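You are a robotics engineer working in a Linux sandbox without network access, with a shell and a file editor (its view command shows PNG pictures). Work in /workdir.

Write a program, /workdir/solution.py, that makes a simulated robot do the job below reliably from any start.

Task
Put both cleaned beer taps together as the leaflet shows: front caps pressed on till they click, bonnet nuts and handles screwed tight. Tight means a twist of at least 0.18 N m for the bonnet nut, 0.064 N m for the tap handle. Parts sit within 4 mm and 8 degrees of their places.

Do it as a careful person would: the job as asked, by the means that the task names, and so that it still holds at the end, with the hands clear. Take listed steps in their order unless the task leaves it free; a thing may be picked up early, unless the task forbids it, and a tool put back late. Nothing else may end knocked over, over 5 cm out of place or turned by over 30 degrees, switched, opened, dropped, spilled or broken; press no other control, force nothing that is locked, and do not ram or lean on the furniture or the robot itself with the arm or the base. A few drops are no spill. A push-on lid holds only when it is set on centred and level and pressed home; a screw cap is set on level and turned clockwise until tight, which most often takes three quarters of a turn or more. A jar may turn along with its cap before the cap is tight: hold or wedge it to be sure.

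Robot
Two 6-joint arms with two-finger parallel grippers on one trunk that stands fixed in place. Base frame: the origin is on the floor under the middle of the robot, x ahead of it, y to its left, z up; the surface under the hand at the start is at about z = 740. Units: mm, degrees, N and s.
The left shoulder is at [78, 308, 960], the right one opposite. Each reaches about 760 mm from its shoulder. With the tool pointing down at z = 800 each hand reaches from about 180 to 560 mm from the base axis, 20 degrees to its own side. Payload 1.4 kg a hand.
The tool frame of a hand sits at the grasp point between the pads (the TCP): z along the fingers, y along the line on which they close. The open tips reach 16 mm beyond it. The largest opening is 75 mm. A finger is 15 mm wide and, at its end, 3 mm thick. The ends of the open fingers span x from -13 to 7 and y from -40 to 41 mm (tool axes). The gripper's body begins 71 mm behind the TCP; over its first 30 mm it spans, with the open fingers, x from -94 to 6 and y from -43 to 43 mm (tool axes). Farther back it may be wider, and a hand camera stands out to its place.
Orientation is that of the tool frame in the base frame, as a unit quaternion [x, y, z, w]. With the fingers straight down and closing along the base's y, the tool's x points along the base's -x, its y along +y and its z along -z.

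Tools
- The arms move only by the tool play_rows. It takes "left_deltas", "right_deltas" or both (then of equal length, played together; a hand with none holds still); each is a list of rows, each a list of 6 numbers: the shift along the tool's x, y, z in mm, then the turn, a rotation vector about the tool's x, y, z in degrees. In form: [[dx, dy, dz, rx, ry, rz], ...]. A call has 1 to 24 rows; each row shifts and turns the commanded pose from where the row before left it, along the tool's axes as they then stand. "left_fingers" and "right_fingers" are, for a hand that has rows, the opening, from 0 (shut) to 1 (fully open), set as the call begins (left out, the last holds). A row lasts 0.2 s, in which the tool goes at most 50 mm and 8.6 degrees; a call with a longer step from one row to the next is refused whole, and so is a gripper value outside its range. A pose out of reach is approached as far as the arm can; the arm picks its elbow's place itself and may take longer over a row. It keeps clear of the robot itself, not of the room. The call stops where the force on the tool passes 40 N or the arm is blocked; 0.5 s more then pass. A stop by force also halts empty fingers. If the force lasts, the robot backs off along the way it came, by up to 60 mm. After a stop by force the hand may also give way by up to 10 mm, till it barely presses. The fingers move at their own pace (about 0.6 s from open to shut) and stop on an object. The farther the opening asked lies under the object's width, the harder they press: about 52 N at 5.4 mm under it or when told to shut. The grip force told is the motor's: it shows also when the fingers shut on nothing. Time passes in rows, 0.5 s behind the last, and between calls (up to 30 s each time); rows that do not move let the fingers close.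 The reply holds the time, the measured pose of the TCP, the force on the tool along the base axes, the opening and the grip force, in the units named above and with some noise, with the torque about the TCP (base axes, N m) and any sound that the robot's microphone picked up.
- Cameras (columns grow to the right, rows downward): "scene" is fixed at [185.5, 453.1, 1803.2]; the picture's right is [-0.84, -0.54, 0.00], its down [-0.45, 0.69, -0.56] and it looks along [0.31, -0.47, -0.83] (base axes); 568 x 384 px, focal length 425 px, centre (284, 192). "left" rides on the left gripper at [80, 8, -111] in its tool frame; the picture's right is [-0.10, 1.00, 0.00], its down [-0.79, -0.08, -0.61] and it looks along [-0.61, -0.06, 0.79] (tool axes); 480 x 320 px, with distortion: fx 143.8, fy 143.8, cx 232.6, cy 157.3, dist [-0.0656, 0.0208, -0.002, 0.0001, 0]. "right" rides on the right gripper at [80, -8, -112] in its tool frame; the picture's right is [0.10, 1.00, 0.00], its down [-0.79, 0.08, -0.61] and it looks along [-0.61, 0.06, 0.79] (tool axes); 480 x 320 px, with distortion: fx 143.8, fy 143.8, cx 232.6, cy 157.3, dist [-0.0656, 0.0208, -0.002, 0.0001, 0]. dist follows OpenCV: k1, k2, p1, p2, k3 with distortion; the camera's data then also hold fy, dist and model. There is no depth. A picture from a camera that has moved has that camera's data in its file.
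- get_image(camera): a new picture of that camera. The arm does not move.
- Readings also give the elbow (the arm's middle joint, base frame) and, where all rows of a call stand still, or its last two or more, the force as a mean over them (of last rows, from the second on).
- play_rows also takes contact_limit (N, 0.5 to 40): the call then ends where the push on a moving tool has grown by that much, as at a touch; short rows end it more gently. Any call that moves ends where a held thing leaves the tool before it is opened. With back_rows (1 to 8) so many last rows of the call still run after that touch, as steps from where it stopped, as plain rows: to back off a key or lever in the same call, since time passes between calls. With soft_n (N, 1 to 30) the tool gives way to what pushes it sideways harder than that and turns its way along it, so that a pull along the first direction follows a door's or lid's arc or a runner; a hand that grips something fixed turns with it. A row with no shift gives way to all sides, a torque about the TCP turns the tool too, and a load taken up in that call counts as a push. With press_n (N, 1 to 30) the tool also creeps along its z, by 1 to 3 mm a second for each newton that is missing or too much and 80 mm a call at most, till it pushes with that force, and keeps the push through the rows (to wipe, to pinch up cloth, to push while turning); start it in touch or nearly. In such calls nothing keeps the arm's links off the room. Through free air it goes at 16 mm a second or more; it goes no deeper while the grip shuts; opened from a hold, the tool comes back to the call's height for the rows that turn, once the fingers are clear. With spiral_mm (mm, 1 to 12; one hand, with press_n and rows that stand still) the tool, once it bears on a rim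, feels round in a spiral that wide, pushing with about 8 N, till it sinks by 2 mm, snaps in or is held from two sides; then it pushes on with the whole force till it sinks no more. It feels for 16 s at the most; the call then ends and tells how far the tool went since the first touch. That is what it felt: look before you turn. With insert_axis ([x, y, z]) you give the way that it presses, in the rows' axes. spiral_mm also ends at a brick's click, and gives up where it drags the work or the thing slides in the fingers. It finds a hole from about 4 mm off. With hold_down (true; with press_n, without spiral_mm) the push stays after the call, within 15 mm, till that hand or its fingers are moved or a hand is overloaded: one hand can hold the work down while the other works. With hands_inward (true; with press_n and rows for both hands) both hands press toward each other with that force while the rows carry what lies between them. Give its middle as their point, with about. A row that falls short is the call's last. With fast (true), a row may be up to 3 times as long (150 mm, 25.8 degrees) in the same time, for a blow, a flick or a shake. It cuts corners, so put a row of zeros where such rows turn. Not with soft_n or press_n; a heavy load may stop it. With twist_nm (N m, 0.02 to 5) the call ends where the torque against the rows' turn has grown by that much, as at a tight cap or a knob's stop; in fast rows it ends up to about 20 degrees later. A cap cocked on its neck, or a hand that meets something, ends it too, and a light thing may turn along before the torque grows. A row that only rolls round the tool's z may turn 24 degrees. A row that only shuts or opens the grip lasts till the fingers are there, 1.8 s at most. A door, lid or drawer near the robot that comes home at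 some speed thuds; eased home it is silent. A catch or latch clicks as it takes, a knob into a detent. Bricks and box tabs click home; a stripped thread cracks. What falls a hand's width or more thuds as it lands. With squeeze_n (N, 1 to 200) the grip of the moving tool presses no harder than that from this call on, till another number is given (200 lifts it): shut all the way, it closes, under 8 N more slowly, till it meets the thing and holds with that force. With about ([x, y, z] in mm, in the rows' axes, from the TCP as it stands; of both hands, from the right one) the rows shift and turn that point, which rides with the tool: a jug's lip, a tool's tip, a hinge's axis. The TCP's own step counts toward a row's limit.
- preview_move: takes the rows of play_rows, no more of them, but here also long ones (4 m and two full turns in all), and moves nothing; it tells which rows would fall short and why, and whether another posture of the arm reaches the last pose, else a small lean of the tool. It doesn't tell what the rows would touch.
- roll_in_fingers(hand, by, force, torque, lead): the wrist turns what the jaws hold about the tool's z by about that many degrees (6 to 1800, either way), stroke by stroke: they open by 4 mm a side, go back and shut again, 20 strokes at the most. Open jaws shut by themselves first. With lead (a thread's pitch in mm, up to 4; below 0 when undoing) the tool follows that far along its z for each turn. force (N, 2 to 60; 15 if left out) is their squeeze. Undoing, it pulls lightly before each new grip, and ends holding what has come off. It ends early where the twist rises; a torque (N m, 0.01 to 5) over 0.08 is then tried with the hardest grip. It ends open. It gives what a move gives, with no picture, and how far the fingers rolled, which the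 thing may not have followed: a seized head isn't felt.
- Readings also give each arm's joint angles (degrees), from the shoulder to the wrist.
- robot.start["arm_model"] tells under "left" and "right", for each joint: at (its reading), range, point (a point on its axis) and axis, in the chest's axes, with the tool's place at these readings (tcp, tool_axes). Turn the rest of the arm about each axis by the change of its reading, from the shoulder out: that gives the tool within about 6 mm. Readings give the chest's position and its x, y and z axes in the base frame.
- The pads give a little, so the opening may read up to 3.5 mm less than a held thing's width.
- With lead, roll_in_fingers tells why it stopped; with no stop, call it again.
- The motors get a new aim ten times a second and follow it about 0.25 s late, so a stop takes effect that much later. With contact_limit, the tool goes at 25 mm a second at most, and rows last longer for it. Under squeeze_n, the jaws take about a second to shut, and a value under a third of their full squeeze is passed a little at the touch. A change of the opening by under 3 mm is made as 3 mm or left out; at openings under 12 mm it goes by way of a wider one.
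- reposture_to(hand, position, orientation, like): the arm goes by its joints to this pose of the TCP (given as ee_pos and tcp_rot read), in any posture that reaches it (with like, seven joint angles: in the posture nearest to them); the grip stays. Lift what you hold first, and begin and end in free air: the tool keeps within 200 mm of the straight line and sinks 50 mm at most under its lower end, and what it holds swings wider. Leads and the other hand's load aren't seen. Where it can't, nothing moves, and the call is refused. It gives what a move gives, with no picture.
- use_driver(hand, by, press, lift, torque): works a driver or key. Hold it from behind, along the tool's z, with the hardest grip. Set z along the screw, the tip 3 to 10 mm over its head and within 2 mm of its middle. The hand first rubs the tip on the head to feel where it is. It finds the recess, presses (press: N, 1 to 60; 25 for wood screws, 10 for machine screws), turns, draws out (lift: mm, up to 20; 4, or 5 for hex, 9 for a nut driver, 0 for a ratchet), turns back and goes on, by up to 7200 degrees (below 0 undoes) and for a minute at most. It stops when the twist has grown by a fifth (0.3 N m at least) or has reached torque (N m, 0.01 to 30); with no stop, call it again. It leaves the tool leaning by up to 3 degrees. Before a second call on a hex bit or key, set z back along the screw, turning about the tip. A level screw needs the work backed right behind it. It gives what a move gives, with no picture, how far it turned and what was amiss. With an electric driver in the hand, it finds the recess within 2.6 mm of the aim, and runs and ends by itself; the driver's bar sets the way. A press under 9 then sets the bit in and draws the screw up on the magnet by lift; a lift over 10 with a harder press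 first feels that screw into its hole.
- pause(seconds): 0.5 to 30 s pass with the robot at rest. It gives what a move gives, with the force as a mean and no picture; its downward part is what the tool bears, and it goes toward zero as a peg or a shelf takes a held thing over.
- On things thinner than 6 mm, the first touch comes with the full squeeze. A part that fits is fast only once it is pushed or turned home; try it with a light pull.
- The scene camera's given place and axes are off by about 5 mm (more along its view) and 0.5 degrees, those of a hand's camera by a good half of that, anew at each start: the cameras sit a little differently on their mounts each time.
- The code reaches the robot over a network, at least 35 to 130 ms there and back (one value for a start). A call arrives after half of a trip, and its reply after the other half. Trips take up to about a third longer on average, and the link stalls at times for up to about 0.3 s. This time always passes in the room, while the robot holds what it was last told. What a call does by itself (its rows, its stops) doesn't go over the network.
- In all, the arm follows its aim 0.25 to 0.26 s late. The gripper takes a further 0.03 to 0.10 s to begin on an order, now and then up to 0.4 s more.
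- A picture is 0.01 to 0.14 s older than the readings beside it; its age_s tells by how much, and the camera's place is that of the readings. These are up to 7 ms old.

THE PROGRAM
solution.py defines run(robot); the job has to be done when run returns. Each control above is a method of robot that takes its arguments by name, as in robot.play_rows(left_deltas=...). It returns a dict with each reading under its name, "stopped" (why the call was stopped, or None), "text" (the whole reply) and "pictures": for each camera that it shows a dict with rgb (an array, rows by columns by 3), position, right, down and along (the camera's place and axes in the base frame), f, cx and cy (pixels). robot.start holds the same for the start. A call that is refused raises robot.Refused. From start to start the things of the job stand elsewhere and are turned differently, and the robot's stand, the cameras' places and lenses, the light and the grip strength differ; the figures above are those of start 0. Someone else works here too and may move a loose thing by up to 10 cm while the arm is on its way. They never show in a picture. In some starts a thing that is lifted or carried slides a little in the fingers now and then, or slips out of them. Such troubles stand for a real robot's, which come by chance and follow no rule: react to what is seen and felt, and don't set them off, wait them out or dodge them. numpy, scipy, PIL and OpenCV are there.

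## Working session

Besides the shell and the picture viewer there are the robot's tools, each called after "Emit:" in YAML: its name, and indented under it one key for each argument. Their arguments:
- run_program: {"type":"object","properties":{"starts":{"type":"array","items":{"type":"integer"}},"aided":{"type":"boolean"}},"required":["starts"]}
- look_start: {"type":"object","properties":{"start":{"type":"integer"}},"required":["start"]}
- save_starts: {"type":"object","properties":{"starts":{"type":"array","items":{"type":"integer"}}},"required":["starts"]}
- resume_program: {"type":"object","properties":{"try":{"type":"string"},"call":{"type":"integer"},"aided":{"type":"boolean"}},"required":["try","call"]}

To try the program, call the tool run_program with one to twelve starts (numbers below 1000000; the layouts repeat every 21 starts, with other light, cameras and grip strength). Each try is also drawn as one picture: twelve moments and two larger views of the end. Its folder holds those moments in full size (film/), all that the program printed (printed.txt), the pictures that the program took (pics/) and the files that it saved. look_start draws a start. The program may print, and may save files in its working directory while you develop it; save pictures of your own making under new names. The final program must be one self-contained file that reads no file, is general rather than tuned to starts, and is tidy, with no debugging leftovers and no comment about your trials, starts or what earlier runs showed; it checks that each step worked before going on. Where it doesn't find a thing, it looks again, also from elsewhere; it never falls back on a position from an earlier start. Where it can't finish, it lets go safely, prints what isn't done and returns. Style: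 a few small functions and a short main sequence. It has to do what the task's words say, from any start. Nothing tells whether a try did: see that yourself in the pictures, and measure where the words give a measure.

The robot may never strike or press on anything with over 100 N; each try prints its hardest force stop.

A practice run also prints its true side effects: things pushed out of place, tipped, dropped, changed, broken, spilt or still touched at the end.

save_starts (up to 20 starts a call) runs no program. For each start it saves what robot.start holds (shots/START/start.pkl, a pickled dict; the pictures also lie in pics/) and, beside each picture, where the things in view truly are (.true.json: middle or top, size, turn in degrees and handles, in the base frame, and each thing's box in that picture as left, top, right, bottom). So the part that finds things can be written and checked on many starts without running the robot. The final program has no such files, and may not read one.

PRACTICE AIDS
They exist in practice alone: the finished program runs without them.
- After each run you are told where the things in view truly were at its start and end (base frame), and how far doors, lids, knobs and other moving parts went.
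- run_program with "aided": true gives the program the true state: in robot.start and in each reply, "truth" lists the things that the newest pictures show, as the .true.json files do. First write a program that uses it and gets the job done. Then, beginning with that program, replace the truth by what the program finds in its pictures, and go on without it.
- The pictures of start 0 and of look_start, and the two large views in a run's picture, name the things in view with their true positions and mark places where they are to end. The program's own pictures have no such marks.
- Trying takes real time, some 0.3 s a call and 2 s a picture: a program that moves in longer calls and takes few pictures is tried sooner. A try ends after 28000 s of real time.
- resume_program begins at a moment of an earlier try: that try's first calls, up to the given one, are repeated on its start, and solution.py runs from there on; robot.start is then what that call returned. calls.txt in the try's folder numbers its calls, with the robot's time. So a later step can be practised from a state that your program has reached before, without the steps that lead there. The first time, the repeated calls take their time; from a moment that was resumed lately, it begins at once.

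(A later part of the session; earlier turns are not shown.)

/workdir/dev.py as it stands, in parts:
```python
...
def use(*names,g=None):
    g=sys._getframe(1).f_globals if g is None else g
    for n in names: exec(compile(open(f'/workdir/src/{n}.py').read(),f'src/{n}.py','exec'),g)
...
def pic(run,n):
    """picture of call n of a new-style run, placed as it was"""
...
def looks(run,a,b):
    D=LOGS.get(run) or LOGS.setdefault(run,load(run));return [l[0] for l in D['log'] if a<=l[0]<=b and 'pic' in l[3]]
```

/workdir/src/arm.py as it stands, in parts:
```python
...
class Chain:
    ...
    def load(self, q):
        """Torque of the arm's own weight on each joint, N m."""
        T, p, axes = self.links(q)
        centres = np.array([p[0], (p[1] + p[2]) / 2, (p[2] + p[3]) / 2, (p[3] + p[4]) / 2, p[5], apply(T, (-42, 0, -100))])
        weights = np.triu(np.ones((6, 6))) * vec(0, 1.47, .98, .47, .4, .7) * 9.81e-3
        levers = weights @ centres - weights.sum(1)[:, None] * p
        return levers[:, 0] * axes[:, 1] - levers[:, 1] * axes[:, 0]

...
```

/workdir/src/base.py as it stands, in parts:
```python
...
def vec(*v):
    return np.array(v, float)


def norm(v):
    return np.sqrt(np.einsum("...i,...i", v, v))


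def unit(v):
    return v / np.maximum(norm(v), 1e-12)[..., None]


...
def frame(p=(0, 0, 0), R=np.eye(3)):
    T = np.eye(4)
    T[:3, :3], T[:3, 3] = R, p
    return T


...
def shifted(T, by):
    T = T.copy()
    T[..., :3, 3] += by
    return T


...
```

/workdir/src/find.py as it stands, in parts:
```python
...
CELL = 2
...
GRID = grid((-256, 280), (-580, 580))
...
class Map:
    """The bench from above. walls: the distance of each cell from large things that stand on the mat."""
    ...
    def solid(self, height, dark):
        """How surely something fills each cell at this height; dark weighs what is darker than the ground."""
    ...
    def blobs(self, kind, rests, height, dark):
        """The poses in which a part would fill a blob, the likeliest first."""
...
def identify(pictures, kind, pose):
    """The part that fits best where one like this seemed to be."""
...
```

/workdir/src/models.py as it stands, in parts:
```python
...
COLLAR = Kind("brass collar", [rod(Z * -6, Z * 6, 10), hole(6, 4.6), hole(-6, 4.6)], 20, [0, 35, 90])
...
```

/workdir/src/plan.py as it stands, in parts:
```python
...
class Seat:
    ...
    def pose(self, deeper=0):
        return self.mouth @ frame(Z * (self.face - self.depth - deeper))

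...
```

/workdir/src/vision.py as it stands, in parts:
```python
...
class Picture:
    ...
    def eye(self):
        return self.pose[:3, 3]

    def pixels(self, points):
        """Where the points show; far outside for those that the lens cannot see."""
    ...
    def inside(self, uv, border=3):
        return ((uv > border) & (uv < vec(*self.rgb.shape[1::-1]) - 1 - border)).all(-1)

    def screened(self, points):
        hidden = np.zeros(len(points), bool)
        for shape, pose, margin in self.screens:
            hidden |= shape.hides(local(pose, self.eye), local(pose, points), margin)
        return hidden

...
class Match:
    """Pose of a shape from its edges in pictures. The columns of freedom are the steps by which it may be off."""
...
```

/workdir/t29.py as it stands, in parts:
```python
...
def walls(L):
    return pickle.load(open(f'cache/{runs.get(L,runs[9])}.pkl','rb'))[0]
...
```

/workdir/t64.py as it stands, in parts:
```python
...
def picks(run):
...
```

```bash
cd /workdir; export OMP_NUM_THREADS=1 OPENBLAS_NUM_THREADS=1; cat > t68.py <<'EOF'
from dev import *
use('base','vision','models','arm','move','find')
run='030_start109';P=[pic(run,n) for n in looks(run,0,34)]
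for p in P: p.screens=p.screens[:2]
c=vec(139,28,6)
for p in P: print(p.n,p.inside(p.pixels(c)),p.screened(c[None]),p.screened(c[None]+Z*5),unit(c-p.eye),norm(c-p.eye).round())
M=Map(P);i,j=np.int32((c-GRID[0,0])[:2]/CELL)
print(M.walls[i-3:i+4,j-3:j+4]);S=M.solid(8,.1);print(S[i-6:i+7,j-6:j+7])
print([b[:2,3] for b in M.blobs(COLLAR,[np.eye(4)],8,.1)])
f=identify(P,COLLAR,frame(c));print(f.kind.name,f.place,f.support,f.evidence)
im=np.hstack([np.uint8(S.clip(0,1)*255),np.uint8(M.walls.clip(0,50)*5)]);cv2.imwrite('pics/a.png',im[::-1,::-1])
EOF
python3 t68.py
```

```text
6 True [ True] [ True] [ 0.74 -0.55 -0.4 ] 685.0
8 True [ True] [ True] [ 0.66 -0.62 -0.42] 565.0
10 False [False] [False] [ 0.46 -0.75 -0.48] 465.0
12 True [ True] [ True] [ 0.71 -0.58 -0.41] 437.0
14 True [ True] [ True] [ 0.56 -0.54 -0.63] 358.0
16 True [False] [False] [ 0.42 -0.81 -0.41] 362.0
18 True [False] [ True] [ 0.8  -0.28 -0.54] 451.0
22 True [False] [False] [ 0.7   0.6  -0.38] 714.0
24 True [False] [False] [ 0.62  0.69 -0.38] 625.0
26 True [ True] [ True] [ 0.41  0.81 -0.42] 529.0
28 True [False] [False] [ 0.66  0.69 -0.31] 513.0
30 True [ True] [ True] [ 0.48  0.68 -0.56] 400.0
32 True [False] [False] [ 0.28  0.89 -0.36] 414.0
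34 True [ True] [ True] [ 0.75  0.41 -0.52] 466.0
[[214.22 215.81 217.41 219.   220.6  222.19 223.78]
 [213.01 214.61 216.2  217.8  219.39 220.98 222.58]
 [211.81 213.4  215.   216.59 218.18 219.78 221.37]
 [210.6  212.2  213.79 215.38 216.98 218.57 220.16]
 [209.4  210.99 212.58 214.18 215.77 217.36 218.96]
 [208.19 209.78 211.38 212.97 214.56 216.16 217.75]
 [206.98 208.58 210.17 211.76 213.36 214.95 216.55]]
[[0.15 0.16 0.2  0.24 0.38 0.4  0.39 0.37 0.35 0.3  0.23 0.19 0.22]
 [0.17 0.24 0.3  0.36 0.48 0.49 0.48 0.47 0.43 0.37 0.22 0.2  0.2 ]
 [0.26 0.35 0.4  0.42 0.51 0.52 0.52 0.51 0.47 0.44 0.29 0.27 0.23]
 [0.36 0.41 0.43 0.42 0.52 0.52 0.52 0.52 0.48 0.4  0.34 0.32 0.31]
 [0.4  0.42 0.42 0.4  0.51 0.52 0.52 0.52 0.5  0.35 0.35 0.37 0.38]
 [0.41 0.42 0.4  0.39 0.51 0.52 0.51 0.5  0.49 0.35 0.37 0.4  0.39]
 [0.41 0.4  0.39 0.38 0.5  0.51 0.5  0.49 0.39 0.37 0.4  0.4  0.39]
 [0.4  0.38 0.38 0.38 0.5  0.5  0.49 0.49 0.37 0.4  0.4  0.4  0.38]
 [0.36 0.37 0.37 0.37 0.4  0.39 0.38 0.39 0.38 0.4  0.4  0.39 0.36]
 [0.33 0.35 0.36 0.36 0.35 0.35 0.35 0.37 0.4  0.4  0.39 0.37 0.34]
 [0.29 0.33 0.34 0.34 0.34 0.35 0.37 0.39 0.39 0.39 0.38 0.35 0.34]
 [0.24 0.28 0.3  0.31 0.33 0.36 0.38 0.39 0.38 0.37 0.34 0.29 0.28]
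 [0.19 0.21 0.24 0.27 0.3  0.34 0.35 0.35 0.35 0.32 0.26 0.24 0.2 ]]
[array([  66., -172.]), array([-160.,  302.]), array([ 34., 252.]), array([ 106., -280.]), array([  32., -348.]), array([-146., -330.]), array([ -20., -364.]), array([-104.,  366.]), array([-106.,  300.]), array([-126.,  254.]), array([  48., -206.]), array([  50., -392.]), array([-122., -240.]), array([-86., 226.]), array([ 50., 208.]), array([ 48., 392.]), array([-62., 322.]), array([  -2., -240.]), array([-132.,  362.]), array([ 84., 130.]), array([  84., -130.]), array([  56., -298.]), array([ -50., -266.]), array([  56., -328.]), array([136.,  26.]), array([ 56., 342.]), array([ 236., -162.]), array([-168.,  396.]), array([ -56., -296.]), array([  56., -264.]), array([-32., 244.]), array([-140.,  396.]), array([-102.,  398.]), array([-88., 396.]), array([-148., -232.]), array([ 56., 370.]), array([  -8., -312.]), array([84., 54.]), array([  -4., -266.]), array([-56., 242.]), array([-184., -334.]), array([-56., 296.]), array([-166., -204.]), array([-40., 402.]), array([ 56., 120.]), array([ 52., 290.]), array([ 222., -294.]), array([ 218., -384.]), array([ -14., -200.]), array([ 218., -358.]), array([ 216., -428.]), array([ 214., -220.]), array([-176., -392.]), array([  14., -318.]), array([-174.,  204.]), array([ 10., 402.]), array([  22., -198.]), array([ -46., -206.]), array([-144., -204.]), array([ 214., -452.]), array([-168.,  246.]), array([-128., -204.]), array([ 198., -510.]), array([ -84., -204.]), array([-110., -402.]), array([ 28., 194.]), array([ 214., -190.]), array([-184.,  356.]), array([-54., 196.]), array([ -84., -402.]), array([-86., 342.]), array([ 84., -22.]), array([ -32., -234.])]
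ball washer [137.33  25.13   6.15] 0.5234089977355295 2.91019687159354
```

```bash
cd /workdir; export OMP_NUM_THREADS=1 OPENBLAS_NUM_THREADS=1; sed -n 132,135p runs/030_start109/dev.txt; grep -h "not where" -B3 runs/030_*/dev.txt | cut -c1-170 | head -70; cat > t69.py <<'EOF'
from t64 import *
def track(pictures, kind, pose, give, turn, pivot=None):
    ray = unit(pose[:3, 3] - pictures[-1].eye)
    return Match(pictures, kind.shape, pose, block_diag((np.eye(3) - np.outer(ray, ray)) @ give, turn * np.eye(3)), pivot)
R=collections.defaultdict(list);rng=np.random.default_rng(0)
for d in sorted(glob.glob('runs/030_*'))[int(sys.argv[1])::2]:
    for pre,b,c in picks(d[5:]):
        k=b['k'];P=[pic(d[5:],p['n']) for p in pre];T=pre[0]['T']
        if any(p['k'] is not k for p in pre): continue
        for i in range(3):
            m=track(P[:i+1],k,T,1.5*np.eye(3),1.5);l=track(P[i:i+1],k,m.pose,.5*np.eye(3),.5)
            a=rng.uniform(0,6.3);T2=shifted(T,vec(np.cos(a),np.sin(a),0)*rng.uniform(12,50))
            m2=track(P[i:i+1],k,T2,1.5*np.eye(3),1.5)
            R[k.name].append((i,m.step[2],norm(m.step[:3]),l.support,l.seen,m2.step[2],m2.support,m2.seen,*(pre[2]['t']-m.pose[:3,3]),norm(m.step[3:])))
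pickle.dump(dict(R),open(f'/tmp/r{sys.argv[1]}.pkl','wb'))
EOF
python3 t69.py 0 & python3 t69.py 1; wait; python3 - <<'EOF'
import pickle,numpy as np
np.set_printoptions(precision=2,suppress=True,linewidth=200)
A,B=[pickle.load(open(f'/tmp/r{i}.pkl','rb')) for i in (0,1)]
for k in A:
    v=np.array(A[k]+B[k]);print(k,len(v),'dz',np.percentile(v[:,1],[0,5,50,95,100]),'sup',np.sort(v[:,3])[:5],'seen',np.sort(v[:,4])[:3].round(),np.median(v[:,4]).round(),'rot',v[:,11].max().round(1))
    print('    moved: sup',np.percentile(v[:,6],[50,80,90,100]),'undetected',((v[:,6]>.25)&(abs(v[:,5])<3)).mean().round(2),'err',np.median(v[v[:,0]==2,8:11],0),np.percentile(abs(v[v[:,0]==2,8:11]),95,axis=0))
EOF
```

```text
1074 1731s survey badge[12 260 48]0.70 badge[12 -340 48]0.68 handle[-6 -278 22]0.67 collar[139 29 7]0.53
1074 1731s   inspect brass collar sure [139.4 28.9 7.4] [-0.19 -0.26 0.95] 0.53 T[139 28 6]y-4t0
1074 1731s   plan inf None
1074 1731s TROUBLE no way to take the brass collar 0.57 [1.0 -0.2 -0.6]
176 285s #4 put_on left ball washer
183 298s   inspect ball washer sure [2.7 414.1 6.0] [-0.02 -0.02 1.00] 0.70 T[2 414 6]y47t0
183 298s   plan 5.9 left w16 y60p47r-0
191 308s TROUBLE the ball washer is not where it was 0.00 [0.0 0.0 0.0]
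226 368s survey badge[12 -340 48]0.69 handle[12 -240 59]0.66 badge[12 260 48]0.67 piston[-129 -239 27]0.54 lever[-60 -241 48]0.48 handle[-10 338 23]0.65 nut[-35 250 22]0.
234 398s   inspect ball washer sure [2.6 414.2 5.9] [-0.02 -0.02 1.00] 0.69 T[2 414 6]y47t0
234 398s   plan 5.9 left w16 y60p47r-0
242 407s TROUBLE the ball washer is not where it was 0.00 [0.0 0.0 0.0]
--
34 54s survey badge[12 260 48]0.67 handle[12 -240 58]0.65 badge[12 -340 47]0.63 piston[-133 360 29]0.59 piston[-129 -239 27]0.52 lever[-59 -240 46]0.47 lever[-61 360 47]0
34 54s cramped ball washer[35 85 12]
34 54s   inspect ball washer sure [34.9 85.2 11.7] [0.00 0.01 1.00] 0.49 T[-89 -62 6]y-149t0
40 91s TROUBLE the ball washer is not where it was 0.00 [0.0 0.0 0.0]
81 179s survey handle[12 -240 58]0.64 badge[12 260 48]0.66 badge[14 -340 47]0.58 piston[-129 -240 28]0.54 piston[-133 360 28]0.58 lever[-60 -240 48]0.44 lever[-60 360 47]
81 179s cramped ball washer[34 85 12]
81 179s   inspect ball washer sure [34.5 85.4 12.0] [0.00 0.01 1.00] 0.53 T[34 85 12]y96t0
87 212s TROUBLE the ball washer is not where it was 0.00 [0.0 0.0 0.0]
129 304s survey badge[12 260 48]0.68 piston[-133 361 28]0.59 handle[12 -240 57]0.61 piston[-129 -240 28]0.54 badge[13 -340 47]0.54 lever[-60 360 47]0.44 lever[-60 -240 47
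129 304s cramped ball washer[35 85 12]
129 304s   inspect ball washer sure [34.8 85.2 11.7] [0.00 -0.00 1.00] 0.53 T[34 85 12]y96t0
135 338s TROUBLE the ball washer is not where it was 0.00 [0.0 0.0 0.0]
176 433s survey handle[12 -239 57]0.66 badge[12 260 48]0.64 piston[-133 360 28]0.62 piston[-129 -240 28]0.53 lever[-60 360 48]0.49 badge[13 -339 47]0.49 lever[-59 -240 46
176 433s cramped ball washer[34 86 12]
176 433s   inspect ball washer sure [34.1 86.2 12.4] [-0.01 -0.00 1.00] 0.46 T[34 85 12]y96t0
179 456s TROUBLE the ball washer is not where it was 0.15 [0.1 -0.0 0.0]
220 546s survey badge[12 260 48]0.68 piston[-133 360 28]0.58 handle[12 -240 58]0.64 badge[13 -340 48]0.60 piston[-130 -239 28]0.51 lever[-59 360 47]0.44 lever[-59 -240 47
220 546s cramped ball washer[34 85 12]
220 546s   inspect ball washer sure [34.4 85.4 12.0] [0.00 0.00 1.00] 0.48 T[34 85 12]y96t0
227 577s TROUBLE the ball washer is not where it was 0.00 [0.0 0.0 0.0]
265 654s survey badge[12 260 48]0.69 handle[12 -240 58]0.64 badge[12 -340 49]0.61 piston[-129 -238 27]0.58 piston[-133 360 28]0.58 lever[-61 360 47]0.44 lever[-60 -240 48
265 654s cramped ball washer[34 85 12] brass collar[66 -380 10]
265 654s   inspect ball washer sure [34.4 85.3 11.7] [0.00 0.00 1.00] 0.55 T[34 85 12]y96t0
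273 684s TROUBLE the ball washer is not where it was 0.00 [0.0 0.0 0.0]
--
335 534s TROUBLE the piston does not go on 0.31 [0.2 0.1 0.2]
345 554s   inspect piston sure [-158.5 -62.7 6.6] [-0.69 0.72 -0.03] 0.58 T[-160 -62 5]y-136t0
345 554s   plan 6.1 left w11 y-44p42r2
353 570s TROUBLE the piston is not where it was 0.25 [-0.1 0.0 -0.1]
--
945 1484s #17 put_on right brass collar
952 1497s   inspect brass collar sure [-220.6 -271.9 6.0] [-0.02 -0.02 1.00] 0.63 T[-221 -272 6]y44t0
952 1497s   plan 5.8 left w20 y-69p49r1
958 1515s TROUBLE the brass collar is not where it was 0.00 [0.0 0.0 0.0]
994 1577s survey badge[12 260 48]0.70 badge[12 -340 48]0.70 handle[-6 -222 21]0.65 collar[-221 -271 6]0.56
1000 1597s   inspect brass collar sure [-220.5 -271.9 5.9] [-0.02 -0.01 1.00] 0.60 T[-221 -272 6]y44t0
1000 1597s   plan 5.8 left w20 y-69p50r1
1007 1616s TROUBLE the brass collar is not where it was 0.00 [0.0 0.0 0.0]
--
228 376s    unplaced left 0.00
230 378s   inspect ball washer sure [114.8 353.6 5.7] [-0.02 -0.01 1.00] 0.64 T[114 354 6]y-74t0
230 378s   plan 5.0 left w16 y-19p46r1
237 387s TROUBLE the ball washer is not where it was 0.00 [0.0 0.0 0.0]
piston 84 dz [-1.24 -0.91 -0.31  0.06  0.18] sup [0.23 0.24 0.26 0.26 0.26] seen [54. 57. 60.] 72.0 rot 4.4
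    moved: sup [0.11 0.17 0.25 0.52] undetected 0.08 err [-0.03 -0.02 -1.03] [1.9  0.61 1.38]
front cap 75 dz [-0.8  -0.46  0.11  0.64  1.  ] sup [0.41 0.42 0.42 0.42 0.46] seen [74. 81. 83.] 98.0 rot 3.4
    moved: sup [0.18 0.23 0.29 0.56] undetected 0.12 err [-0.12  0.05 -1.08] [0.96 0.86 1.61]
ball lever 69 dz [-1.44 -0.93  0.12  1.16  3.29] sup [0.46 0.46 0.46 0.47 0.47] seen [65. 65. 67.] 81.0 rot 3.3
    moved: sup [0.22 0.32 0.36 0.46] undetected 0.42 err [0.1  0.1  0.31] [1.11 0.57 1.42]
ball washer 81 dz [-0.7  -0.43  0.2   1.22  1.74] sup [0.33 0.33 0.37 0.43 0.47] seen [10. 16. 20.] 54.0 rot 2.3
    moved: sup [0.13 0.22 0.26 0.71] undetected 0.11 err [-0.36  0.   -0.27] [1.25 1.57 1.12]
bonnet nut 69 dz [-0.91 -0.79 -0.15  0.24  0.39] sup [0.46 0.47 0.47 0.47 0.48] seen [83. 84. 94.] 109.0 rot 2.9
    moved: sup [0.16 0.25 0.28 0.49] undetected 0.13 err [ 0.12  0.18 -0.76] [0.85 0.82 1.23]
brass collar 63 dz [-0.53 -0.29  0.08  0.65  1.06] sup [0.43 0.46 0.46 0.46 0.47] seen [12. 20. 43.] 62.0 rot 2.8
    moved: sup [0.16 0.23 0.27 0.44] undetected 0.13 err [-0.19 -0.14 -0.39] [1.85 0.78 1.3 ]
tap handle 69 dz [-1.73 -1.08 -0.03  0.6   0.98] sup [0.43 0.46 0.47 0.5  0.52] seen [49. 71. 80.] 106.0 rot 2.8
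    moved: sup [0.26 0.39 0.47 0.54] undetected 0.51 err [ 0.1   0.14 -0.87] [0.89 1.09 1.43]
badge 54 dz [-0.89 -0.69  0.04  0.54  0.66] sup [0.55 0.6  0.6  0.61 0.62] seen [110. 111. 111.] 128.0 rot 5.9
    moved: sup [0.16 0.29 0.37 0.64] undetected 0.15 err [-0.17  0.2  -0.8 ] [0.52 0.26 1.14]
```

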